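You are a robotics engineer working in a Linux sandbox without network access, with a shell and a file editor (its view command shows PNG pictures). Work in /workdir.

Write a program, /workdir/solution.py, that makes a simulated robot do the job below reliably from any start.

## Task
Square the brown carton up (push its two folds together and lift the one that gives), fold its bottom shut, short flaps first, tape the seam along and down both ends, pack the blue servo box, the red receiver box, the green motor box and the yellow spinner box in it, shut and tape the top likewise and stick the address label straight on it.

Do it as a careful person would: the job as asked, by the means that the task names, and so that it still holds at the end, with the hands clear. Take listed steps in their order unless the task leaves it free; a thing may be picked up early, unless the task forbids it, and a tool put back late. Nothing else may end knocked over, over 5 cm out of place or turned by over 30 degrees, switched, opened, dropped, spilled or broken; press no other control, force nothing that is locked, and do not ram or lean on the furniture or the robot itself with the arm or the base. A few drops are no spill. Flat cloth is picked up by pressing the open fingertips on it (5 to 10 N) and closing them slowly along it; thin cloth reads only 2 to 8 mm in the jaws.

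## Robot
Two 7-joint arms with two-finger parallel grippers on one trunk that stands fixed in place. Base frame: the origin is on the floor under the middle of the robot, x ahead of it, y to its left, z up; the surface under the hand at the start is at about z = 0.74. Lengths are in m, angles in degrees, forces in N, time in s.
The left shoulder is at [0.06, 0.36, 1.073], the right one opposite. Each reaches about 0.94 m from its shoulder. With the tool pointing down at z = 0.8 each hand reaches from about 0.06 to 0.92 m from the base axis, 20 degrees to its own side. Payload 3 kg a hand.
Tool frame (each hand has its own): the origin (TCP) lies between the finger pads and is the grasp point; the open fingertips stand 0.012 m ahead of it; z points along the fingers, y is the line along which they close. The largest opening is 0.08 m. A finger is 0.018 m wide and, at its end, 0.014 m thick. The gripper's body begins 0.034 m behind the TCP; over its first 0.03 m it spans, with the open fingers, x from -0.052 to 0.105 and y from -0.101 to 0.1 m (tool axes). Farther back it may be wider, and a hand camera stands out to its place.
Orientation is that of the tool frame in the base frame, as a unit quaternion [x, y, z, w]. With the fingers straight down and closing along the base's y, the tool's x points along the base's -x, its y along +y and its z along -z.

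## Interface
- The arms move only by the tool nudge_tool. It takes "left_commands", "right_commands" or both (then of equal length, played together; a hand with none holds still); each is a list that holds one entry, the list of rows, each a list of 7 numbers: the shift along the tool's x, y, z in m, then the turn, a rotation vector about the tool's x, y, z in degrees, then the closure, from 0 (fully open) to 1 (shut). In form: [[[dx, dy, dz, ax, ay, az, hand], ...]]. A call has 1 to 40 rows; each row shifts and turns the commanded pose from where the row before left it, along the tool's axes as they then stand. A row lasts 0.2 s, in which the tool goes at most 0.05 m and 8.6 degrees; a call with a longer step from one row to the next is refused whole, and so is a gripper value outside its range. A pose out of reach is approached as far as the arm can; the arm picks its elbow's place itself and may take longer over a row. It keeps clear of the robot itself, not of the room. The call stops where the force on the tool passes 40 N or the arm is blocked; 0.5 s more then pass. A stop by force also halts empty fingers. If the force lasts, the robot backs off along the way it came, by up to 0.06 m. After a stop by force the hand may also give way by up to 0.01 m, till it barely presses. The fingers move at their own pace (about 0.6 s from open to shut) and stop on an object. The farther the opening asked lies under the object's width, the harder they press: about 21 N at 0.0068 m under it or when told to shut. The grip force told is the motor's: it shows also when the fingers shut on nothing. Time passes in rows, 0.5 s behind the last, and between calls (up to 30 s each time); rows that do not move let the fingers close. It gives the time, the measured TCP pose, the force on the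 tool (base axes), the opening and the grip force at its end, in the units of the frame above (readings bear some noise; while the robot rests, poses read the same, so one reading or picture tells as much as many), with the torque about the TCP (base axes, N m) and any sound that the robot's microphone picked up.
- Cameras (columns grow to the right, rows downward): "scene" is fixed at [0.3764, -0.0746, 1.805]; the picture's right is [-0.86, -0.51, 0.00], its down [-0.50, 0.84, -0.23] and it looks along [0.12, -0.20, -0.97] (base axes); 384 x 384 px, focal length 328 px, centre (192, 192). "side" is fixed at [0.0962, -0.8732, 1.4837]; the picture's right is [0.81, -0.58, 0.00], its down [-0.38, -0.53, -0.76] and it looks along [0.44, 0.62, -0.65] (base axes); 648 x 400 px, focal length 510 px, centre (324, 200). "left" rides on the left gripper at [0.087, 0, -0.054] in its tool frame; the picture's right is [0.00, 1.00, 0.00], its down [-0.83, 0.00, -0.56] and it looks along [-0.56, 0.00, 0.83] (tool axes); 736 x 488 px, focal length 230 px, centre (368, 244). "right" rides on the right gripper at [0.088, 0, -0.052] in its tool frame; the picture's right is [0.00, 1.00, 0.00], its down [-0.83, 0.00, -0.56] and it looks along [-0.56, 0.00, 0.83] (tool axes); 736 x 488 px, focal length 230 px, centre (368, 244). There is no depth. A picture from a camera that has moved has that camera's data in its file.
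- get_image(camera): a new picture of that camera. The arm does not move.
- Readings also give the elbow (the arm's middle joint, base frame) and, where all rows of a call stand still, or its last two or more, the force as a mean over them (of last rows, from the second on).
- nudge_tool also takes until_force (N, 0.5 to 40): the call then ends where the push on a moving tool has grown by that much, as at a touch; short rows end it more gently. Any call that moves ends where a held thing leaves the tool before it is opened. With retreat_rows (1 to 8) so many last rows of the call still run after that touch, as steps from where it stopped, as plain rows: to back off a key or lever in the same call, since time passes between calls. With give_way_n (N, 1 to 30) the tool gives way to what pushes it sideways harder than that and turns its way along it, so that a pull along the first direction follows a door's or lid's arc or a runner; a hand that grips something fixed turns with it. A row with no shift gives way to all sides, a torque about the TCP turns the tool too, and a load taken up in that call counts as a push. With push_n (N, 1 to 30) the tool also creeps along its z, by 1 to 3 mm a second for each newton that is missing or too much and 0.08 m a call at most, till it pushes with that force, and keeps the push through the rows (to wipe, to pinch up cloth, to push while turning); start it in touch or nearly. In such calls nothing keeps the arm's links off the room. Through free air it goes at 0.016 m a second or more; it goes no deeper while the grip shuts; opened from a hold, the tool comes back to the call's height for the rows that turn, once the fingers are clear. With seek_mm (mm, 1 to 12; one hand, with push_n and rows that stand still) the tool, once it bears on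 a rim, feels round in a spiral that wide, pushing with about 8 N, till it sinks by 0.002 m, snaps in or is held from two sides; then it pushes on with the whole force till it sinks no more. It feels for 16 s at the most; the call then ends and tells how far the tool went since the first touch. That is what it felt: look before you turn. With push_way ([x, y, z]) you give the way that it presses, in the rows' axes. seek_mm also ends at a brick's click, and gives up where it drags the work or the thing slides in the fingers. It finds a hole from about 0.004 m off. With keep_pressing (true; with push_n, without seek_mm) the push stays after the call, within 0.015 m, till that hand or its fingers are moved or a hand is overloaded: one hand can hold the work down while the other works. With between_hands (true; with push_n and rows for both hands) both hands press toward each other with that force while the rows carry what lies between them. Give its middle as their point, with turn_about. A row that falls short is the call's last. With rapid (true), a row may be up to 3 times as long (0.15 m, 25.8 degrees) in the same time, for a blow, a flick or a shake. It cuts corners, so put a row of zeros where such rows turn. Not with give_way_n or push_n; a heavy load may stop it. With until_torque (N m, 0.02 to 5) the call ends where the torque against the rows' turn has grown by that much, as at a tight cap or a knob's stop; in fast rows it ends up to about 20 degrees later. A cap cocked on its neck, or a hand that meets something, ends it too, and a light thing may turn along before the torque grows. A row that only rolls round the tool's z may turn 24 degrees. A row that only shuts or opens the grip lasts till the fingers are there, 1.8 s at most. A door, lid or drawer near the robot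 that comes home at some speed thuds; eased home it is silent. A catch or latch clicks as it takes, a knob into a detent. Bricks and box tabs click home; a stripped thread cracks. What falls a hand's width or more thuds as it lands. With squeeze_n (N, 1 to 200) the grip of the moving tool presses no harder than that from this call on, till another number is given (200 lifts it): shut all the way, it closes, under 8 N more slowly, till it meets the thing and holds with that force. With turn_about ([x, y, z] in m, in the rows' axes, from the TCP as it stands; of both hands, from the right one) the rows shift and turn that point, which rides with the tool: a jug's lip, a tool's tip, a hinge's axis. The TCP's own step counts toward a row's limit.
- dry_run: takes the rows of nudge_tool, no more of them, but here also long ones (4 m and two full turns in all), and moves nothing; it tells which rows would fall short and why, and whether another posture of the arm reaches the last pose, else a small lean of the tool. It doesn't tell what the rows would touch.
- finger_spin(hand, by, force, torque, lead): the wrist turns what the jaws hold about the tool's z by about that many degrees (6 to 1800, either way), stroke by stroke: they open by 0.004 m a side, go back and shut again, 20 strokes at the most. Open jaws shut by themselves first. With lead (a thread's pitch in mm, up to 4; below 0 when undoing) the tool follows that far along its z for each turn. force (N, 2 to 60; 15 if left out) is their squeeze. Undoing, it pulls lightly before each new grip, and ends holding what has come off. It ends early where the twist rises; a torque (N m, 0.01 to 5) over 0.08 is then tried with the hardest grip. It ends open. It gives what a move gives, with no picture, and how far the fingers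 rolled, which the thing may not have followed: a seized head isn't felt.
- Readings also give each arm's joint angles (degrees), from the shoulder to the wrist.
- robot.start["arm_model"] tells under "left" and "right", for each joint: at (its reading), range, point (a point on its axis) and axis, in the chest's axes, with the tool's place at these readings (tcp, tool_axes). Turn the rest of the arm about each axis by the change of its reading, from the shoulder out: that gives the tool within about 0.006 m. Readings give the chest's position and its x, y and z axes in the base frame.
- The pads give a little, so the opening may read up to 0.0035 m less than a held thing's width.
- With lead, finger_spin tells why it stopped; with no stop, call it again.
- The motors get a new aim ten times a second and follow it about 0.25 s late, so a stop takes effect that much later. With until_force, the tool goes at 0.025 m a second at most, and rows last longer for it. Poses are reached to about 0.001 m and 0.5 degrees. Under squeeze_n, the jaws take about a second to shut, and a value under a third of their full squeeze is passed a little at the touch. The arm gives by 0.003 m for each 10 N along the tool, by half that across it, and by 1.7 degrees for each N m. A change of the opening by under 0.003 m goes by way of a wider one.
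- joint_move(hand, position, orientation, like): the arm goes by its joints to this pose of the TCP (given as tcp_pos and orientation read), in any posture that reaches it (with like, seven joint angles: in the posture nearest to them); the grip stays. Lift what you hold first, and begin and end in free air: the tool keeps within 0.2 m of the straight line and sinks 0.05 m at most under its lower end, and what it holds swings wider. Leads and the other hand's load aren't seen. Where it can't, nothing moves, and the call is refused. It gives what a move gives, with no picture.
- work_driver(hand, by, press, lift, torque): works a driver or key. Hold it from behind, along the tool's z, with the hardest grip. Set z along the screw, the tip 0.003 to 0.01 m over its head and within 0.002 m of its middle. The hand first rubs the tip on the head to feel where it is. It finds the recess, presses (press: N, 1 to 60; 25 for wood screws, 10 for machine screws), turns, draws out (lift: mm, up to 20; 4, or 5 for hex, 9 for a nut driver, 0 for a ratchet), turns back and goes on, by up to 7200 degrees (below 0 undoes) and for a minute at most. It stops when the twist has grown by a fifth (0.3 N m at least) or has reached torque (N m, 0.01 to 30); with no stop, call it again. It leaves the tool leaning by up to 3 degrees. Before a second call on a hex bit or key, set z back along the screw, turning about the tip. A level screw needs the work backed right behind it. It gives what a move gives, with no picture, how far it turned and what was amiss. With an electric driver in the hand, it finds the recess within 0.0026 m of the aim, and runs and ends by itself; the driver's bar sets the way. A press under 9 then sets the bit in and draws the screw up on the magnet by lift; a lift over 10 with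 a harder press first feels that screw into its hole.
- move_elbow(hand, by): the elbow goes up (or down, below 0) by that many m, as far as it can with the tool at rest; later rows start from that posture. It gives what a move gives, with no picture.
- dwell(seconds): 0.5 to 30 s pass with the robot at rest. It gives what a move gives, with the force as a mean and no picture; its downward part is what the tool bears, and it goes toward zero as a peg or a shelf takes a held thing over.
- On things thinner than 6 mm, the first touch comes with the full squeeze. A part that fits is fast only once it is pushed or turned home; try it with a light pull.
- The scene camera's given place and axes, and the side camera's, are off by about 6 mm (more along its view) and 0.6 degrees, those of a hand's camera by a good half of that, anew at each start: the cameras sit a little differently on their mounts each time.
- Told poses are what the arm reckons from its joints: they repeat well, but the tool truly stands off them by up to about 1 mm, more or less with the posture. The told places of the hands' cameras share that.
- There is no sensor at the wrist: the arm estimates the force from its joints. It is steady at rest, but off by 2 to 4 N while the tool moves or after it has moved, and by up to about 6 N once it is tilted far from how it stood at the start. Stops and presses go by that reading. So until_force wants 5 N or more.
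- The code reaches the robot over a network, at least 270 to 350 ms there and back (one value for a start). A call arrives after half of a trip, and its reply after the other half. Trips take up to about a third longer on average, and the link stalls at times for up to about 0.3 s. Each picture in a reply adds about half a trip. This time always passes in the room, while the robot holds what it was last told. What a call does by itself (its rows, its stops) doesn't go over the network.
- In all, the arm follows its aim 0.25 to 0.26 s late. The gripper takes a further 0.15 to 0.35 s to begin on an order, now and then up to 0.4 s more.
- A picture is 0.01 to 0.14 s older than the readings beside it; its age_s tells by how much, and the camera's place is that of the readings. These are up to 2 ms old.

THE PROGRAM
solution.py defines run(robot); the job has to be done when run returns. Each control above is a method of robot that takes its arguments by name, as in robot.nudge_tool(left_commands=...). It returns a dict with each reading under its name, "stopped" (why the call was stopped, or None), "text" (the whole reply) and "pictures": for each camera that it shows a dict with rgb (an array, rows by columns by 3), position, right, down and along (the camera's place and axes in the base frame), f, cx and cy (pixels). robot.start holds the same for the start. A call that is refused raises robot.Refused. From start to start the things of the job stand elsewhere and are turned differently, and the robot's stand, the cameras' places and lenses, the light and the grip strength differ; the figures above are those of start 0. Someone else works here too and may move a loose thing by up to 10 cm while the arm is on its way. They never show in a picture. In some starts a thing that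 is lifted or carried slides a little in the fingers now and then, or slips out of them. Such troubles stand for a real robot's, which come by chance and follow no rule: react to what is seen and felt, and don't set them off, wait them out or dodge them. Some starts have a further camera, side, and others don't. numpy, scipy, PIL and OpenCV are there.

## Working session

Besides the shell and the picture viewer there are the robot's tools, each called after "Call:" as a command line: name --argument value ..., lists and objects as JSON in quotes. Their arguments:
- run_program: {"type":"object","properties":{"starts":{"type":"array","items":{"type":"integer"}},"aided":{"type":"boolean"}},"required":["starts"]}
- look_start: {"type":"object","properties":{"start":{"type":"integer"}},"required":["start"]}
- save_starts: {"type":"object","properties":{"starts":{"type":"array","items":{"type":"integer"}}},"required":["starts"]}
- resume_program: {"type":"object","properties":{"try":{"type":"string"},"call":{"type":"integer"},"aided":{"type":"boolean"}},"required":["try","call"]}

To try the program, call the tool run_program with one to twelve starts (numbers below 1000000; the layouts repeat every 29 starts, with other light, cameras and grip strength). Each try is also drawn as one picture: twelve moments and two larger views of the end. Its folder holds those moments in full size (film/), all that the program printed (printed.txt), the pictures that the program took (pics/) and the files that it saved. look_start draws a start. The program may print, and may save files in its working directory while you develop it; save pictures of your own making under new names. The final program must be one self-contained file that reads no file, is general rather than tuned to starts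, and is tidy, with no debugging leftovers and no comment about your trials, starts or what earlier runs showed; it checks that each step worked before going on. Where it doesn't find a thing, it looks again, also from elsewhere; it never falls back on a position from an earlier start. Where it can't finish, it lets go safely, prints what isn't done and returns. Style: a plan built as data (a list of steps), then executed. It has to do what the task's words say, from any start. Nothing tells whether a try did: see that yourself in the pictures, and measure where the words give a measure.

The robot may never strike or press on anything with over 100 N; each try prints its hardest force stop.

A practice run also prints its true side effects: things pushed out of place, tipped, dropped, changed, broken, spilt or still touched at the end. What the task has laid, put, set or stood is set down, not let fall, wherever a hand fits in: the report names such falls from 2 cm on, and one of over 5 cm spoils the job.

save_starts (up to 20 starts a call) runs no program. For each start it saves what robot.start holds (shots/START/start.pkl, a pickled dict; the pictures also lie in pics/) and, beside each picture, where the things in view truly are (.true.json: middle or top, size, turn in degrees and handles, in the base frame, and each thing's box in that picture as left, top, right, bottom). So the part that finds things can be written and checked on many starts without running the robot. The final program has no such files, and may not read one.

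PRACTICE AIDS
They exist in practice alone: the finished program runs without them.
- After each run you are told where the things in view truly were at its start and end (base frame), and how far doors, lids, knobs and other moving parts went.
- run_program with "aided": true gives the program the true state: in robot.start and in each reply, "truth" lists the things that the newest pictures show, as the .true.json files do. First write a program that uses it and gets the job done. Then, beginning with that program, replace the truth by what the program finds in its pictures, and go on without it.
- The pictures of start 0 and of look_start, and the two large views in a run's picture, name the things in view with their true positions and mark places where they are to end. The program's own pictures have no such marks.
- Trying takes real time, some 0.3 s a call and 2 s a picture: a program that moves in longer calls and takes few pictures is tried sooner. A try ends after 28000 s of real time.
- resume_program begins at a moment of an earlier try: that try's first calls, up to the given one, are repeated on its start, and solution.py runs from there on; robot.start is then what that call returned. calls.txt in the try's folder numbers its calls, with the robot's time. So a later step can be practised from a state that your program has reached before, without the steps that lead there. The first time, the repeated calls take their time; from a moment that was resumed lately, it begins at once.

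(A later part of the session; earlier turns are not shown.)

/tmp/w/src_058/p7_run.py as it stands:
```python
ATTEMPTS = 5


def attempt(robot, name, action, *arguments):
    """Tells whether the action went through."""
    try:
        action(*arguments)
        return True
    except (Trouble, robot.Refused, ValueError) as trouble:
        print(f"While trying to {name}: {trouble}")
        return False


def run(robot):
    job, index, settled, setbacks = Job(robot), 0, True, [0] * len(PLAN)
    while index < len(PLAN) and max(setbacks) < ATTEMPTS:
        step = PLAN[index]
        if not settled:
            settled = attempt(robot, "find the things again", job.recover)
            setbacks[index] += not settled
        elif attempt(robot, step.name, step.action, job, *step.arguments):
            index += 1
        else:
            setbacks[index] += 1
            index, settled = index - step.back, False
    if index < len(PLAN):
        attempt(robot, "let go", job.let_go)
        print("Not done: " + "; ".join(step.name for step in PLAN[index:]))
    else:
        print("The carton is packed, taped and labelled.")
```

```bash
cd /workdir; sed -n 400,731p src/p6_job.py; cat src/p7_run.py
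```

```text
        site, middle, first = beside(self.carton.site, x, 0), self.carton.middle, min(*self.carton.angles[2:], 45) - 18
        outside = [moved(pose, Y * 0.012 * side) for pose, side in zip(on_long_flaps(middle, first), (1, -1))]
        self.reach(site, *(moved(pose, Z * 0.08) for pose in outside))
        self.confirm_carton(*HANDS)
        self.arms.pair(site, [outside] + [on_long_flaps(middle, a) for a in ramp(first, 95, 5)], pace=0.03)
        return site

    def fold_long_flaps(self):
        site, middle = self.shut_long_flaps(), self.carton.middle
        self.arms.wait(6)
        way = [on_long_flaps(middle, a) for a in ramp(90, 30, 5)]
        self.arms.pair(site, way + [[moved(pose, Z * 0.06) for pose in way[-1]]])
        self.carton.angles[2:] = 45
        self.see_carton()
        require(min(self.carton.angles[2:]) > 25, "the long flaps didn't stay down")

    def shift_carton(self, stage, extra=lambda sites: 0):
        """If the carton stands badly for the next work, take it between both hands to a better site."""
        arms, stage, site = self.arms, self.stages[stage], self.carton.site
        goal = stage.best_site(self.bench, extra)
        if stage.cost(self.bench, site) + extra(site[None]) < stage.cost(self.bench, goal) + extra(goal[None]) + 0.035:
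            return
        z, half = self.carton.middle + 0.015, WIDTH - 0.0012
        self.reach(site, *clamp(z + 0.15, WIDTH + 0.05, 40, 90))
        self.confirm_carton(*HANDS)
        arms.pair(site, [clamp(z + 0.02, WIDTH + 0.03, 28, 90), clamp(z, WIDTH + 0.008, 28, 90)], pace=0.025)
        arms.pair(site, [clamp(z, half, 28, 90), clamp(z + 0.004, half, 28, 90)], pace=0.003)
        self.carry([(between_site, clamp(z + 0.004, half, 28, 90)) for between_site in np.linspace(site, goal, 6)], pace=0.008, degrees=2)
        arms.pair(goal, [clamp(z, half, 28, 90), clamp(z, WIDTH + 0.008, 28, 90)], pace=0.003)
        arms.pair(goal, [clamp(z + 0.02, WIDTH + 0.04, 28, 90), clamp(z + 0.15, WIDTH + 0.05, 45, 90)], pace=0.025)
        self.carton.site = goal
        self.see_carton()

    def turn_over(self):
        if self.carton.middle == ON_BOTTOM:
            return
        arms, site, goal = self.arms, self.carton.site, self.sites["top up"]
        z, end, half = ON_FLAPS - 0.015, ON_BOTTOM + 0.0155, WIDTH - 0.0012
        self.reach(site, *clamp(z + 0.2, WIDTH + 0.08, 70, 0))
        arms.pair(site, [clamp(z + 0.2, WIDTH + 0.08, 40, -45), clamp(z + 0.15, WIDTH + 0.04, 35, -90)])
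        self.confirm_carton(*HANDS)
        arms.pair(site, [clamp(z, WIDTH + 0.022, 35, -90), clamp(z, WIDTH + 0.007, 35, -90)], pace=0.025)
        arms.pair(site, [clamp(z, half, 35, -90)], pace=0.004)
        arms.pair(site, [clamp(z + 0.03, half, 35, -90), clamp(z + 0.11, half, 10, -90)], pace=0.01, degrees=3)
        self.carry([(between_site, clamp(z + 0.11, half, 10, roll))
                    for between_site, roll in zip(np.linspace(site, goal, 29), np.linspace(-90, 90, 29))])
        arms.pair(goal, [clamp(end + 0.08, half, 28, 90), clamp(end + 0.01, half, 28, 90)], pace=0.01, degrees=3)
        arms.pair(goal, [clamp(end, half, 28, 90), clamp(end, WIDTH + 0.007, 28, 90)], pace=0.004)
        arms.pair(goal, [clamp(end + 0.02, WIDTH + 0.04, 28, 90), clamp(end + 0.2, WIDTH + 0.06, 50, 90)], pace=0.02)
        self.carton = Carton(goal, ON_BOTTOM, (0, 0, 0, 0))
        self.see_carton()

    def spread_long_flaps(self):
        """Bend the long flaps outward, to make way for the hand."""
        arms, site = self.arms, self.carton.site
        first = max(self.carton.angles[2:]) + 8
        self.reach(site, *(moved(pose, Z * 0.06) for pose in in_long_flaps(first, 0.004)))
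        self.confirm_carton(*HANDS)
        arms.pair(site, [in_long_flaps(first, 0.004)] + [in_long_flaps(a) for a in ramp(first, -125, 5)], pace=0.02)
        arms.wait(2)
        arms.pair(site, [in_long_flaps(a) for a in ramp(-115, -55, 10)] + [[moved(pose, Z * 0.08) for pose in in_long_flaps(-55)]])
        self.carton.angles[2:] = -60
        self.see_carton()
        require(max(self.carton.angles[2:]) < -40, "the long flaps didn't stay spread")

    def bend_short_flaps(self, folding, ends, hold):
        """Top up: the left hand holds the carton down while the right one bends each short flap to its angle."""
        arms, site = self.arms, self.carton.site
        self.reach(site, left=on_rim(0.09), opening=0 if folding else 0.08)
        self.confirm_carton("left")
        arms.move(left=placed(site, [on_rim(0.008)]), pace=0.02)
        arms.move(left=placed(site, [on_rim(-0.007)]), pace=0.004)
        arms.opening["right"] = 0
        for inward, angle, end in zip((X, -X), self.carton.angles, ends):
            first = angle - 10 if folding else angle + 6
            start = on_short_flap(inward, first, folding, 0.005)
            arms.travel(self.ceiling(), right=placed(site, [moved(start, Z * 0.04)])[0])
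            arms.move(right=placed(site, [start] + [on_short_flap(inward, a, folding) for a in ramp(first, end, 5)]), pace=0.02)
            arms.wait(hold)
            back = [on_short_flap(inward, a, folding) for a in ramp(end, 85 if folding else -15, 7)]
            arms.move(right=placed(site, back + [moved(back[-1], Z * 0.06)]))
        arms.move(left=placed(site, [on_rim(0.04)]), pace=0.02)

    def spread_short_flaps(self):
        self.bend_short_flaps(False, (-75, -25), 0.5)
        self.carton.angles[:2] = -35, -10
        self.see_carton()
        require(max(self.carton.angles[:2]) < 3, "the short flaps didn't stay spread")

    def fold_top_short_flaps(self):
        self.see_carton()
        self.bend_short_flaps(True, (155, 155), 4)
        self.carton.angles[:2] = 88
        self.see_carton()
        require(min(self.carton.angles[:2]) > 60, "the short flaps didn't stay down")

    # ---- tape and label

    def grip_gun(self, *hold):
        """Close the right hand on the gun's handle. A grasp that fails is remembered as a miss."""
        arms, gun = self.arms, self.bench.gun
        self.park("right", posture=GUN_POSTURE)
        self.bench.misses.append(("right", gun.grasp(*hold)))
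        arms.opening["right"] = GUN_OPENING
        arms.travel(self.ceiling(), right=backed(gun.grasp(*hold), 0.16))
        self.bench.gun = Gun(self.home_in("tape gun", "right", "gun", gun_shape(*gun.lie), gun.site,
                                          lambda site: Gun(site, gun.lie).grasp(*hold), (0.06, 0)), gun.lie)
        require(abs(arms.grip("right", 0) - (0.031 if gun.quarter % 2 else 0.021)) < 0.006, "the tape gun isn't gripped")
        self.bench.misses.pop()
        return self.bench.gun

    def take_gun(self, backward=0):
        """Its place is kept in mind till it lies there again."""
        gun = self.grip_gun(backward)
        self.gun_home = self.gun_home or gun
        self.laden, self.put_down = ("right",), lambda: self.lay_gun(gun, backward)

    def leave_gun(self, there):
        self.arms.grip("right", GUN_OPENING)
        self.bench.gun, self.laden, self.put_down = there, (), None
        self.arms.go("right", backed(self.arms.aim["right"], 0.15), pace=0.015)

    def drag_gun(self, hold):
        """Draw a gun that is hemmed in out into the open."""
        self.grip_gun(*hold)
        way = self.bench.gun_drag(hold, self.carton.solids())
        require(not self.arms.go("right", *(gun.grasp(*hold) for gun in way), degrees=3, until_force=15), "the tape gun is caught")
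        self.leave_gun(way[-1])

    def carry_gun(self, goal, load):
        arms = self.arms
        arms.go("right", *self.bench.gun_way(arms.aim["right"], goal, load, self.carton.solids()), pace=0.03, degrees=6)
        require(arms.width("right") > 0.01, "the tape gun slipped out")

    def lay_gun(self, there, backward=0):
        arms, pose = self.arms, there.grasp(backward)
        if arms.width("right") < 0.01:
            return
        self.carry_gun(moved(pose, Z * 0.03), there.load(backward))
        arms.go("right", pose, pace=0.005, until_force=10)
        require(arms.width("right") > 0.01, "the tape gun slipped out")
        self.gun_home = None if there is self.gun_home else self.gun_home
        self.leave_gun(there)

    def regrip_gun(self, backward):
        """Hang the gun in the left hand, which turns it, and take it again the proper way."""
        arms, gun = self.arms, self.bench.gun
        twist = 90 + 90 * gun.quarter
        self.carry_gun(moved(hanging_gun(backward), Z * gun.out), gun.load(backward))
        arms.opening["left"] = 0.05
        arms.travel(HANDOVER[2] + 0.135, left=on_hanging_gun(90, 0.045))
        require(not arms.go("left", on_hanging_gun(90), until_force=8), "the left hand met the tape gun")
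        require(arms.grip("left", 0) > 0.014, "the left hand missed the tape gun")
        self.laden, self.put_down = ("left",), lambda: self.lower("left")
        arms.grip("right", 0.07)
        arms.shift("right", Y * -0.085, pace=0.02)
        arms.move([on_hanging_gun(angle) for angle in np.linspace(90, twist, 13)],
                  [hanging_gun(angle, 0.085) for angle in np.linspace(backward, 0, 13)])
        require(not arms.go("right", hanging_gun(0), until_force=8), "the right hand met the tape gun")
        require(arms.grip("right", 0) > 0.014, "the tape gun slipped out")
        self.laden, self.put_down = ("right",), lambda: self.lay_gun(self.gun_home)
        arms.grip("left", 0.05)
        arms.shift("left", Z * 0.045, vec(0, 0.2, 0.045))

    def fetch_gun(self):
        """If the gun has slipped out of the hand, bring it back to its place."""
        bench, gun, carton = self.bench, self.bench.gun, self.carton.solids()
        if not self.gun_home or (not gun.quarter and gap(gun.middle(), self.gun_home.middle()) < 0.025):
            return
        self.park("left")
        least, hold = bench.gun_hold(gun, carton, itertools.product((0, 180), (0, 0.04, 0.075), (0, -15, 15, -30, 30)))
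        if bench.gun_hold(gun, carton)[0] > least + 0.003:
            self.drag_gun(hold)
        _, (backward,) = bench.gun_hold(bench.gun, carton)
        self.take_gun(backward)
        if backward or gun.quarter:
            self.regrip_gun(backward)
        self.lay_gun(self.gun_home)

    def tape(self, stage):
        """The left hand holds the flaps shut; the gun runs up the far end, along the seam and down the near end."""
        arms, top = self.arms, self.carton.top()
        if min(self.carton.angles[2:]) > 70 and self.is_taped():
            return
        self.fetch_gun()
        self.shift_carton(stage)
        site = self.carton.site
        self.shut_long_flaps(0.065)
        arms.shift("left", Z * 0.009)
        arms.opening["left"] = 0.024
        arms.move(left=placed(site, [over_seam(top, 0.007)]), pace=0.012)
        arms.move(left=placed(site, [over_seam(top, -0.005)]), pace=0.004)
        arms.shift("right", Z * 0.03)
        self.carton.angles[:] = 90
        self.take_gun()
        roller = Roller(arms, self.eyes, self.carton)
        self.carry_gun(placed(site, [taping(LENGTH + 0.03, top + 0.045, 102)])[0], self.gun_home.load())
        roller.run(UP_FAR_END, 1)
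        arms.move(left=placed(site, [over_seam(top, 0.045), moved(over_seam(top, 0.065), Y * 0.08)]), pace=0.02)
        arms.opening["left"] = 0
        arms.move(left=placed(site, [beside_seam(top, 0.05, 0.03), beside_seam(top, 0.01)]), pace=0.02)
        arms.move(left=placed(site, [beside_seam(top, -0.005)]), pace=0.005)
        roller.run(DOWN_NEAR_END, -1)
        arms.move(left=placed(site, [beside_seam(top, 0.03, 0.02), beside_seam(top, 0.15, 0.15)]), pace=0.02)
        self.lay_gun(self.gun_home)
        self.see_carton()
        require(self.is_taped(), "the tape doesn't cover the seam and both ends")

    def is_taped(self):
        views = zip(HANDS, placed(self.carton.site, at_ends(self.carton.top())))
        seam, *ends = tape_cover([self.look_from(**{hand: pose})[0] for hand, pose in views], self.carton)
        return seam > 0.9 and min(ends) > 0.75

    def take_label(self):
        arms, feeder = self.arms, self.bench.feeder
        hand = np.vstack([hand_points(pose, 0.03) for pose in placed(feeder.site, [at_label(ahead, 0.008) for ahead in (0, -0.025)])])
        self.shift_carton("label", lambda sites: np.array([
            12 * lack(0.008, clearance(hand, Carton(site, ON_BOTTOM, (90,) * 4).solids()[:1])) for site in sites]))
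        self.park(*HANDS)
        self.reach(feeder.site, right=at_label(-0.03, 0.09), opening=0.032)
        site, support = find_label(self.eyes.look("right"), feeder.site)
        require(support > 0.4, "the label isn't on its feeder")
        arms.move(right=placed(site, [at_label(-0.025, 0.006)]), pace=0.02)
        arms.move(right=placed(site, [at_label(0, 0.006), at_label(0, 0.002)]), pace=0.005)
        arms.grip("right", 0)
        arms.move(right=placed(site, [at_label(-0.003, 0.02)]), pace=0.004)
        arms.move(right=placed(site, [at_label(-0.01, 0.1)]), pace=0.008)
        require(find_label(self.eyes.look("right"), site)[1] < 0.6, "the label didn't come off its feeder")
        self.laden = ("right",)

    def stick_label(self):
        """Lay the label down from its free end on; the left fingers hold it while the right ones let go."""
        if not self.laden:
            return
        arms, site = self.arms, self.carton.site
        arms.travel(TABLE + 0.28, right=placed(site, [moved(laying(51), Z * 0.1)])[0], pace=0.025, degrees=6)
        self.confirm_carton("right")
        arms.move(right=placed(site, [moved(laying(51), Z * 0.04)]), pace=0.015)
        arms.travel(self.ceiling(), left=placed(site, [at_held_label()])[0])
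        slide, support = self.eyes.slide_of(*self.eyes.look("left", hiding=False), "paper", HELD_LABEL, X)
        require(support > 0.2, "the label isn't in the fingers")
        slide *= np.abs(slide / (0.004, 0.004, 2)).max() > 1

        def lay(poses, **options):
            arms.go("right", *(allow_for(slide, pose) for pose in placed(site, poses)), **options)

        lay([moved(laying(51), Z * 0.04)])
        lay([laying(a) for a in ramp(51, 13, 6)], pace=0.005)
        self.laden, arms.opening["left"] = (), 0
        arms.travel(self.ceiling(), left=placed(site, [moved(on_label(0.015, 0.05), Y * 0.1)])[0])
        arms.move(left=placed(site, [on_label(0.015, 0.03)]), pace=0.02)
        arms.move(left=placed(site, [on_label(0.015, -0.003)]), pace=0.005)
        arms.grip("right", 0.012)
        lay([moved(laying(13, 50), vec(0.028, 0, 0.008))], pace=0.002, degrees=3)
        lay([moved(laying(13, 50), vec(0.035, 0, 0.06))], pace=0.008)
        arms.move(left=placed(site, [on_label(0.015, 0.025)]), pace=0.006)
        self.park("right")

    def press_label(self):
        """Press the label on, from its near end to its far one, and see that it lies flat and straight."""
        site = self.carton.site
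        self.reach(site, left=on_label(0.05, 0.03))
        self.arms.move(left=placed(site, [on_label(along, up) for along in (0.05, 0.08, 0.1) for up in (0.025, -0.003, 0.025)]), pace=0.006)
        pictures = self.see_carton()
        label, support = find_label(pictures, beside(self.carton.site, LABEL_END[0] + LABEL[0] / 2, LABEL_END[1]), LABEL_END[2], 3)
        require(support > 0.5, "the label doesn't lie flat on the carton")
        require(abs(label[2] - self.carton.site[2]) < 6, "the label is askew")

    # ---- after a setback, and at the end

    def clear_hands(self):
        self.reach((0, 0, 0))

    def draw_off(self, hands):
        arms = self.arms
        for hand in hands:
            if arms.opening[hand] == 0:
                arms.grip(hand, min(arms.width(hand) + 0.012, 0.08))
            with contextlib.suppress(OutOfReach):
                arms.go(hand, moved(backed(arms.aim[hand], 0.025), Z * 0.015), pace=0.01)
        self.park(*hands)

    def let_go(self):
        """Draw the hands off the work, and put down what they hold, unless it is the label."""
        laden = self.laden
        with contextlib.suppress(Trouble):
            self.arms.move(*([self.arms.aim[hand]] * 5 for hand in HANDS))
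        self.draw_off([hand for hand in HANDS if hand not in laden])
        if self.put_down:
            self.put_down()
            self.laden, self.put_down = (), None
            self.draw_off(laden)

    def recover(self):
        """Let go, and look at everything anew."""
        self.let_go()
        if self.carton:
            self.see_carton()
        if self.carton and not self.laden:
            self.take_stock()


# After a setback, the work goes back by so many steps.
Step = namedtuple("Step", "name action arguments back", defaults=((), 0))

PLAN = [
    Step("find the things", Job.take_stock),
    Step("make room", Job.make_room),
    Step("bring the flat carton into reach", Job.slide_carton, back=1),
    Step("square the carton up", Job.square_up, back=2),
    Step("stand it bottom up", Job.stand_up),
    Step("fold the bottom's short flaps", Job.fold_bottom_short_flaps),
    Step("turn it lengthwise", Job.turn_lengthwise),
    Step("fold the bottom's long flaps", Job.fold_long_flaps),
    Step("tape the bottom", Job.tape, ["bottom up"]),
    Step("have the tape gun back in its place", Job.fetch_gun),
    Step("turn the carton over", Job.turn_over),
    Step("spread the top's long flaps", Job.spread_long_flaps),
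    Step("spread the top's short flaps", Job.spread_short_flaps),
    Step("pack the blue servo box", Job.pack, ["blue"]),
    Step("pack the red receiver box", Job.pack, ["red"]),
    Step("pack the green motor box", Job.pack, ["green"]),
    Step("pack the yellow spinner box", Job.pack, ["yellow"]),
    Step("fold the top's short flaps", Job.fold_top_short_flaps),
    Step("fold the top's long flaps", Job.fold_long_flaps),
    Step("tape the top", Job.tape, ["top up"]),
    Step("take the label", Job.take_label),
    Step("stick the label on", Job.stick_label),
    Step("press it on", Job.press_label),
    Step("leave the tape gun in its place", Job.fetch_gun),
    Step("clear the hands", Job.clear_hands),
]
ATTEMPTS = 7


def attempt(robot, name, action, *arguments):
    """Tells whether the action went through."""
    try:
        action(*arguments)
        return True
    except (Trouble, robot.Refused, ValueError) as trouble:
        print(f"While trying to {name}: {trouble}")
        return False


def run(robot):
    job, index, settled, setbacks = Job(robot), 0, True, [0] * len(PLAN)
    while index < len(PLAN) and max(setbacks) < ATTEMPTS:
        step = PLAN[index]
        if not settled:
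            settled = attempt(robot, "find the things again", job.recover)
            setbacks[index] += not settled
        elif attempt(robot, step.name, step.action, job, *step.arguments):
            index += 1
        else:
            setbacks[index] += 1
            index, settled = index - step.back, False
    if index < len(PLAN):
        attempt(robot, "let go", job.let_go)
        print("Not done: " + "; ".join(step.name for step in PLAN[index:]))
    else:
        print("The carton is packed, taped and labelled.")
```

```bash
cd /tmp/w; cat l; cat s; for s in 52 34 44; do echo "=== $s"; W=170 ./s 074:$s | head -50 | cut -c1-170; done
```

```text
#!/bin/bash
# l RUN:START FROMCALL TOCALL
r=${1/:/_start}; d=/workdir/runs/$r; [ -d $d ] || d=$(ls -d /workdir/runs/$r* | head -1)
awk -v a="$2" -v b="$3" '/^\[/{n=substr($1,2)+0} n>=a && n<=b' $d/log.txt | { [ -n "$Q" ] && cat || sed -E 's/ q-?[0-9]+(,-?[0-9]+){6}//g'; } | sed -E 's/ nudge / /; s/; the commanded pose is now the measured one//' | { [ -n "$T" ] && cat || sed -E 's/(add|blu|gre|red|yel)\[[^]]*\] //g'; } | cut -c1-${W:-170}
#!/bin/bash
grep -vE "take_stock|see_carton|draw_off|look_over|SLIDE${2:+|$2}" /workdir/runs/${1/:/_start}/log.txt | sed -E 's/ (B|F|L|R)[btw]=-?[0-9]+//g; s/; the commanded.*one//; s/feeder.*//; s/ nudge//; s/\(the readings.*stop\)//; s/ \|L 3[45].,3[45].,1[01].. [^|]*\|/ |/' | cut -c1-${W:-230}
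=== 52
==== 0 find the things after call 0 cpu 1
   STOCK front 0.348 mat 0.074 leaflet 0.812 carton 500,-298,11 gun 731,-686,10 [0.    0.    0.769] 
   peak 2 
==== 1 make room after call 12 cpu 10
[13] pick:1474 t42 |R 435,-96,841 F-1,-1,-1 w67.0 q15,13,20,141,-25,34,-41 ## 
   FIT blue 435,-108 188.0 q0.96 d -0,1 -0.1
[15] home_in:1465 t44 |R 435,-102,796 F-0,-1,1 w67.0 q17,20,16,140,-32,28,-35
   FIT blue 435,-107 187.5 q0.75 d 0,0 -0.5
[17] home_in:1465 t46 |R 435,-107,767 F-1,-1,1 w67.0 q19,25,13,139,-37,25,-32
[18] pick:1477 t48 |R 435,-108,767 F-0,-1,-0 w43.3 q19,25,13,139,-37,25,-32 ## blu[435,-108,754 y-172 t0] 
[19] pick:1481 t50 |R 435,-101,812 F-2,-1,-2 w43.3 q16,18,18,141,-30,30,-37 ## blu[435,-101,799 y-172 t0] 
[20] bring:1487 t53 |R 408,-25,812 F-0,-2,1 w43.3 q22,22,22,134,-27,35,-24 ## blu[408,-25,799 y-180 t0] 
[21] set_down:1493 t54 |R 408,-26,792 F-1,-1,-1 w43.3 q23,25,20,134,-29,33,-22 ## blu[408,-26,779 y-180 t0] 
[22] set_down:1494 t57 |R 408,-25,767 F-1,-1,2 w43.3 q24,29,18,132,-32,31,-20 STOP stopped in row 6 (right hand): the force on the tool changed by as much as was asked; t
[23] set_down:1496 t58 |R 408,-25,767 F-0,-1,0 w55.3 q24,29,18,132,-32,31,-20
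[24] set_down:1498 t60 |R 408,-25,827 F-1,-1,-2 w55.3 q21,20,23,135,-25,37,-26
   FIT blue 409,-25 -179.6 q0.89 d 1,0 0.4
[26] pick:1474 t68 |R 564,-131,853 F-1,-0,0 w70.3 q14,24,10,119,-0,46,24
   FIT green 550,-131 85.2 q0.86 d -1,-0 -4.0
[28] home_in:1465 t70 |R 556,-131,808 F-1,-0,1 w70.3 q14,28,9,121,0,40,27
   FIT green 550,-131 84.3 q0.64 d -0,-0 -0.9
[30] home_in:1465 t73 |R 550,-131,779 F-1,-0,1 w70.3 q15,32,9,121,0,36,28
[31] pick:1477 t75 |R 550,-132,779 F-0,-1,0 w47.5 q15,32,9,121,0,36,28 ## gre[550,-132,760 y84 t0] 
[32] pick:1481 t77 |R 557,-132,824 F-1,-2,-2 w47.5 q14,27,9,121,1,41,28 ## gre[557,-132,804 y84 t0] 
[33] bring:1487 t82 |R 707,-26,824 F-1,-1,-2 w47.5 q18,54,16,74,-25,61,-48 ## gre[707,-27,805 y-180 t0] 
[34] set_down:1493 t84 |R 706,-26,804 F-1,-0,-1 w47.5 q18,56,16,74,-26,59,-48 ## gre[706,-26,785 y-180 t0] 
[35] set_down:1494 t86 |R 707,-26,780 F-0,-1,3 w47.5 q18,58,15,72,-26,58,-47 ## gre[707,-26,760 y-180 t0] 
[36] set_down:1496 t87 |R 706,-26,778 F-1,-1,-1 w59.5 q18,59,15,72,-26,58,-47
[37] set_down:1498 t89 |R 706,-26,838 F-0,-1,-2 w59.5 q18,52,16,74,-25,62,-48
   FIT green 707,-26 -180.4 q0.69 d 2,-1 -0.4
   peak 3 {'lying': [0.5, -0.3, -10.0], 'bottom up': [0.565, -0.31, 0.0], 'top up': [0.545, -0.315, 0.0]}
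==== 2 bring the flat carton into reach after call 38 cpu 23
   SEE 499,-297 y11.1 a2 sk0 q0.76 err -0.5,-0.2 y0.1 true 2
[42] slide_carton:1582 t101 |R 513,-371,830 F-1,-1,0 w80.0 q-18,13,15,146,-9,22,-6
   FIT card 489,-291 10.8 q0.86 d -9,6 -0.3
[44] slide_carton:1584 t103 |R 513,-370,776 F-1,0,0 w80.0 q-14,22,10,144,-16,14,-1
[45] slide_carton:1585 t105 |R 513,-371,764 F-8,-1,23 w80.0 q-13,24,8,144,-17,13,0
[46] slide_carton:1586 t109 |R 492,-374,765 F4,-1,17 w80.0 q-8,22,4,148,-11,10,15 ## C[497,-299,742 y-90 t0] 
[47] slide_carton:1587 t111 |R 487,-374,787 F-1,1,-2 w80.0 q-10,18,6,150,-8,13,14 ## C[495,-299,742 y-91 t0] 
   SEE 494,-299 y-0.3 a2 sk0 q0.80 err -0.9,-0.1 y0.7 true 2
   TROUBLE Trouble("the flat carton didn't follow the fingers")
   peak 24 
==== 99 find the things again after call 50 cpu 24
[51] let_go:1967 t119 |L 439,-258,965 F-0,0,0 w80.0 q39,37,24,85,-16,57,-1 |R 533,-490,964 F-1,0,0 w80.0 q-26,0,10,135,5,48,-131
   SEE 494,-299 y-0.3 a2 sk0 q0.77 err -1.2,0.1 y0.7 true 2
   STOCK front 0.348 mat 0.074 leaflet 0.812 carton 494,-299,-0 gun 731,-686,10 [0.    0.    0.769] 
   peak 3 
==== 1 make room after call 72 cpu 26
   peak 0 {'lying': [0.5, -0.3, -10.0], 'bottom up': [0.565, -0.31, 0.0], 'top up': [0.545, -0.315, 0.0]}
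==== 2 bring the flat carton into reach after call 72 cpu 33
=== 34
==== 0 find the things after call 0 cpu 1
   STOCK front 0.448 mat 0.076 leaflet 0.884 carton 647,-226,-14 gun 795,-679,-4 [0.    0.    0.769] 
   peak 4 
==== 1 make room after call 12 cpu 9
[13] pick:1474 t40 |R 593,-0,841 F-2,-1,1 w67.0 q31,36,6,102,-17,48,-56 ## 
   FIT blue 595,-15 195.4 q1.00 d -0,-1 1.5
[15] home_in:1465 t42 |R 595,-10,798 F-1,0,1 w67.0 q30,40,5,102,-19,43,-57 ## lab[909,-125,777 y-70 t0] 
   FIT blue 596,-15 195.5 q0.48 d 1,-0 0.1
[17] home_in:1465 t44 |R 596,-15,767 F-0,1,1 w67.0 q30,43,4,102,-20,40,-56
[18] pick:1477 t46 |R 596,-15,767 F0,0,-0 w42.6 q30,43,4,102,-20,40,-56 ## blu[596,-14,754 y15 t0] 
[19] pick:1481 t48 |R 594,-8,812 F0,-3,-1 w42.6 q30,38,6,103,-19,44,-57 ## blu[594,-7,799 y15 t0] 
[20] bring:1487 t52 |R 653,-38,812 F0,-0,0 w42.6 q27,44,4,92,-15,50,-50 ## blu[653,-36,799 y0 t0] 
[21] set_down:1493 t53 |R 652,-38,793 F-1,0,-1 w42.6 q28,46,2,91,-14,48,-50 ## blu[653,-37,780 y0 t0] 
[22] set_down:1494 t55 |R 653,-38,767 F0,-1,1 w42.6 q28,49,2,90,-14,46,-50 STOP stopped in row 6 (right hand): the force on the tool changed by as much as was asked; the 
[23] set_down:1496 t56 |R 653,-38,767 F-0,-1,1 w54.6 q28,49,2,90,-14,46,-50
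[24] set_down:1498 t58 |R 653,-38,827 F-0,-1,-2 w54.6 q28,42,3,92,-14,51,-51
   FIT blue 652,-38 -180.1 q0.84 d 0,0 -0.1
   peak 3 {'lying': [0.54, -0.29, -5.0], 'bottom up': [0.565, -0.31, 0.0], 'top up': [0.555, -0.315, 0.0]}
==== 2 bring the flat carton into reach after call 25 cpu 19
   SEE 648,-226 y-13.6 a3 sk0 q0.76 err -0.1,-0.8 y0.4 true 2
[29] slide_carton:1582 t70 |R 631,-298,830 F-1,-1,-1 w79.6 q18,27,-11,122,10,32,13
   FIT card 642,-216 -14.0 q0.89 d -6,10 -0.4
[31] slide_carton:1584 t72 |R 630,-299,775 F0,1,-0 w79.6 q16,34,-9,120,12,26,11
[32] slide_carton:1585 t74 |R 630,-299,764 F-7,-0,19 w79.8 q16,36,-9,120,12,25,12
[33] slide_carton:1586 t77 |R 538,-363,764 F6,4,14 w79.6 q8,26,-6,140,10,14,-3 ## C[546,-287,742 y-96 t0] 
[34] slide_carton:1587 t79 |R 533,-365,786 F1,0,-2 w79.6 q9,22,-8,141,9,17,-2 ## C[544,-288,742 y-96 t0] 
   SEE 543,-289 y-5.6 a3 sk0 q0.72 err -0.9,-1.0 y0.4 true 2
   peak 21 
==== 3 square the carton up after call 37 cpu 20
[38] square_up:1597 t89 |L 555,-163,855 F0,-1,-1 w0.0 q18,49,34,89,-26,46,-37 |R 517,-562,855 F-2,0,0 w0.0 q-8,14,-15,139,-20,25,-88
   FIT card 544,-288 -6.3 q0.52 d 1,1 -0.7
[41] square_up:1599 t92 |L 555,-164,763 F0,-2,-0 w0.0 q21,58,30,85,-30,39,-36 |R 516,-562,762 F-1,-0,1 w0.0 q-7,29,-16,136,-17,13,-88
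[42] square_up:1600 t97 |L 557,-175,754 F1,18,3 w0.0 q23,61,29,81,-30,40,-36 |R 517,-550,770 F-2,-21,-2 w0.0 q-5,27,-16,138,-18,14,-86 ## C[545,-289,746 y-96 t3] 
[43] square_up:1602 t102 |L 560,-161,754 F-0,-1,-2 w0.0 q16,60,33,89,-28,30,-40 |R 521,-517,864 F-2,-0,0 w8.1 q-1,11,-16,141,-20,27,-82 STOP stopped in row 21 (right hand
   TROUBLE Trouble('stopped in row 21 (right hand): the force on the tool passed its limit at 42 N ; the commanded pose is 
   peak 22 
==== 99 find the things again after call 43 cpu 20
[44] let_go:1967 t104 |L 560,-161,754 F0,-1,-2 w0.0 q16,61,33,89,-28,30,-40 |R 521,-519,865 F-2,-1,-1 w0.0 q-1,11,-16,141,-20,27,-83 ## C[549,-280,742 y-97 t0] 
   SEE 548,-281 y-6.1 a3 sk0 q0.71 err -1.2,-1.0 y0.9 true 2
   STOCK front 0.448 mat 0.076 leaflet 0.884 carton 548,-281,-6 gun 796,-679,-4 [0.    0.    0.769] 
   peak 4 
==== 1 make room after call 67 cpu 23
   peak 0 {'lying': [0.548, -0.281, -6.106], 'bottom up': [0.565, -0.31, 0.0], 'top up': [0.555, -0.315, 0.0]}
==== 2 bring the flat carton into reach after call 67 cpu 29
   SEE 548,-281 y-6.1 a3 sk0 q0.71 err -1.2,-0.9 y0.9 true 2
   peak 2 
==== 3 square the carton up after call 70 cpu 29
[71] square_up:1597 t168 |L 562,-155,855 F2,-1,-1 w0.0 q23,46,26,90,-17,44,-43 |R 519,-554,856 F-1,-1,-0 w0.0 q-15,13,-7,139,-24,26,-85
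   FIT card 548,-279 -6.7 q0.54 d 1,2 -0.6
[74] square_up:1599 t171 |L 562,-156,762 F1,-3,-0 w0.0 q26,56,23,86,-20,37,-42 |R 518,-553,763 F-1,-1,1 w0.0 q-13,28,-10,136,-29,15,-78
=== 44
==== 0 find the things after call 0 cpu 1
   STOCK front 0.348 mat 0.068 leaflet 0.776 carton 533,-308,22 gun 699,-739,-13 [0.    0.    0.769] 
   peak 3 
==== 1 make room after call 12 cpu 11
   peak 0 {'lying': [0.5, -0.3, -10.0], 'bottom up': [0.565, -0.31, 0.0], 'top up': [0.525, -0.315, 0.0]}
==== 2 bring the flat carton into reach after call 12 cpu 18
   SEE 533,-307 y22.5 a3 sk0 q0.77 err -0.0,-1.1 y0.5 true 2
[16] slide_carton:1582 t43 |R 562,-376,830 F1,-1,2 w80.0 q16,19,-17,137,12,26,-33
   FIT card 520,-301 22.6 q0.83 d -13,6 0.1
[18] slide_carton:1584 t45 |R 562,-376,775 F0,-0,1 w80.0 q13,27,-12,135,17,20,-37
[19] slide_carton:1585 t47 |R 562,-376,764 F-7,1,21 w80.0 q12,29,-12,134,17,18,-37 ## C[534,-306,742 y-68 t0] 
[20] slide_carton:1586 t50 |R 491,-374,764 F8,-1,19 w80.0 q19,23,-14,147,29,11,-14 ## C[502,-299,742 y-95 t0] 
[21] slide_carton:1587 t52 |R 487,-374,786 F2,1,-0 w80.0 q22,19,-19,149,25,15,-10 ## C[499,-299,742 y-95 t0] 
   SEE 498,-300 y-5.3 a3 sk0 q0.81 err -1.4,-0.6 y-0.3 true 2
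   peak 22 
==== 3 square the carton up after call 24 cpu 18
[25] square_up:1597 t62 |L 510,-174,854 F-1,0,1 w0.0 q30,41,21,96,-12,40,-40 |R 472,-573,855 F2,0,2 w0.0 q15,12,-40,147,-11,21,-98
   FIT card 499,-299 -5.4 q0.80 d 1,0 -0.1
[28] square_up:1599 t65 |L 509,-174,762 F-2,0,0 w0.0 q33,51,18,94,-15,32,-40 |R 472,-572,762 F2,-0,2 w0.0 q3,28,-26,144,-0,7,-103
[29] square_up:1600 t70 |L 510,-185,754 F-1,21,4 w0.0 q34,54,18,90,-15,34,-39 |R 472,-560,771 F-1,-20,2 w0.0 q7,26,-27,145,-1,8,-100 ## C[500,-300,742 y-96 t0] 
[30] square_up:1602 t75 |L 508,-184,755 F0,3,-2 w0.0 q25,54,26,97,-12,20,-46 |R 478,-511,866 F1,-4,2 w0.0 q27,7,-45,150,-18,24,-86 ## C[498,-302,744 y-95 t1] 
[31] square_up:1602 t80 |L 510,-185,765 F-1,2,12 w0.0 q20,55,31,100,-10,15,-50 |R 487,-409,905 F0,-4,1 w0.0 q34,-3,-38,149,-25,35,-68 ## C[495,-347,744 y-95 t0] 
[32] square_up:1603 t82 |R 484,-468,904 F2,0,0 w10.5 q29,-2,-42,150,-25,33,-77 STOP stopped in row 8 (right hand): the force on the tool passed its limit at 47 N  ## blu[
   TROUBLE Trouble('stopped in row 8 (right hand): the force on the tool passed its limit at 47 N ; the commanded pose is n
   peak 21 
==== 99 find the things again after call 32 cpu 18
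[33] let_go:1967 t85 |L 510,-185,765 F-1,-0,3 w0.0 q20,55,30,100,-10,16,-50 |R 482,-470,904 F2,-0,0 w0.0 q29,-2,-42,150,-25,32,-77 ## 
   SEE 502,-311 y-4.9 a48 sk0 q0.81 err 0.7,-1.7 y0.1 true 47
   STOCK front 0.348 mat 0.068 leaflet 0.776 carton 502,-311,-5 gun 699,-739,-13 [0.    0.    0.769] 
   peak 3 
==== 1 make room after call 56 cpu 22
   peak 0 {'lying': [0.5, -0.3, -10.0], 'bottom up': [0.565, -0.31, 0.0], 'top up': [0.525, -0.315, 0.0]}
==== 2 bring the flat carton into reach after call 56 cpu 22
   SEE 502,-310 y-4.8 a48 sk0 q0.76 err 0.6,-1.4 y0.2 true 47
   peak 2 
==== 3 square the carton up after call 59 cpu 22
[60] square_up:1597 t143 |L 513,-183,856 F-1,-0,0 w0.0 q21,44,30,99,-15,32,-40 |R 482,-545,955 F1,1,1 w0.0 q-25,-6,3,145,-18,39,-93
   FIT card 499,-311 -4.7 q0.57 d -2,-0 0.1
[63] square_up:1599 t146 |L 512,-184,763 F-0,-1,-1 w0.0 q25,54,26,95,-18,25,-40 |R 482,-545,863 F1,0,0 w0.0 q-25,8,2,146,-29,25,-82
[64] square_up:1600 t150 |L 512,-195,757 F-1,2,1 w0.0 q23,57,29,95,-17,21,-42 |R 484,-516,870 F2,-2,1 w0.0 q-23,6,3,147,-28,27,-79 ## C[500,-313,742 y-95 t0] 
[65] square_up:1602 t155 |L 512,-196,764 F-1,-1,12 w0.0 q19,58,32,97,-16,17,-46 |R 492,-420,905 F0,-3,2 w0.0 q-16,-1,10,149,-22,35,-72 ## blu[484,-70,754 y104 t0] C[496,-
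[66] square_up:1603 t158 |R 488,-492,900 F1,-0,-0 w12.7 q-20,0,5,148,-23,31,-80 STOP stopped in row 9 (right hand): the force on the tool passed its limit at 43 N  ## blu
   TROUBLE Trouble('stopped in row 9 (right hand): the force on the tool passed its limit at 43 N ; the commanded pose is n
   peak 12 
==== 99 find the things again after call 66 cpu 22
[67] let_go:1967 t159 |L 512,-196,764 F-1,0,-1 w0.0 q19,58,32,97,-16,17,-46 |R 488,-492,902 F1,0,0 w0.0 q-20,0,5,148,-24,31,-80 ## blu[484,-69,754 y105 t0] 
   SEE 500,-338 y-4.2 a52 sk0 q0.71 err 0.7,-2.6 y-0.2 true 50
   STOCK front 0.348 mat 0.068 leaflet 0.776 carton 500,-338,-4 gun 699,-738,-13 [0.    0.    0.769] 
   peak 3 
==== 1 make room after call 90 cpu 25
```

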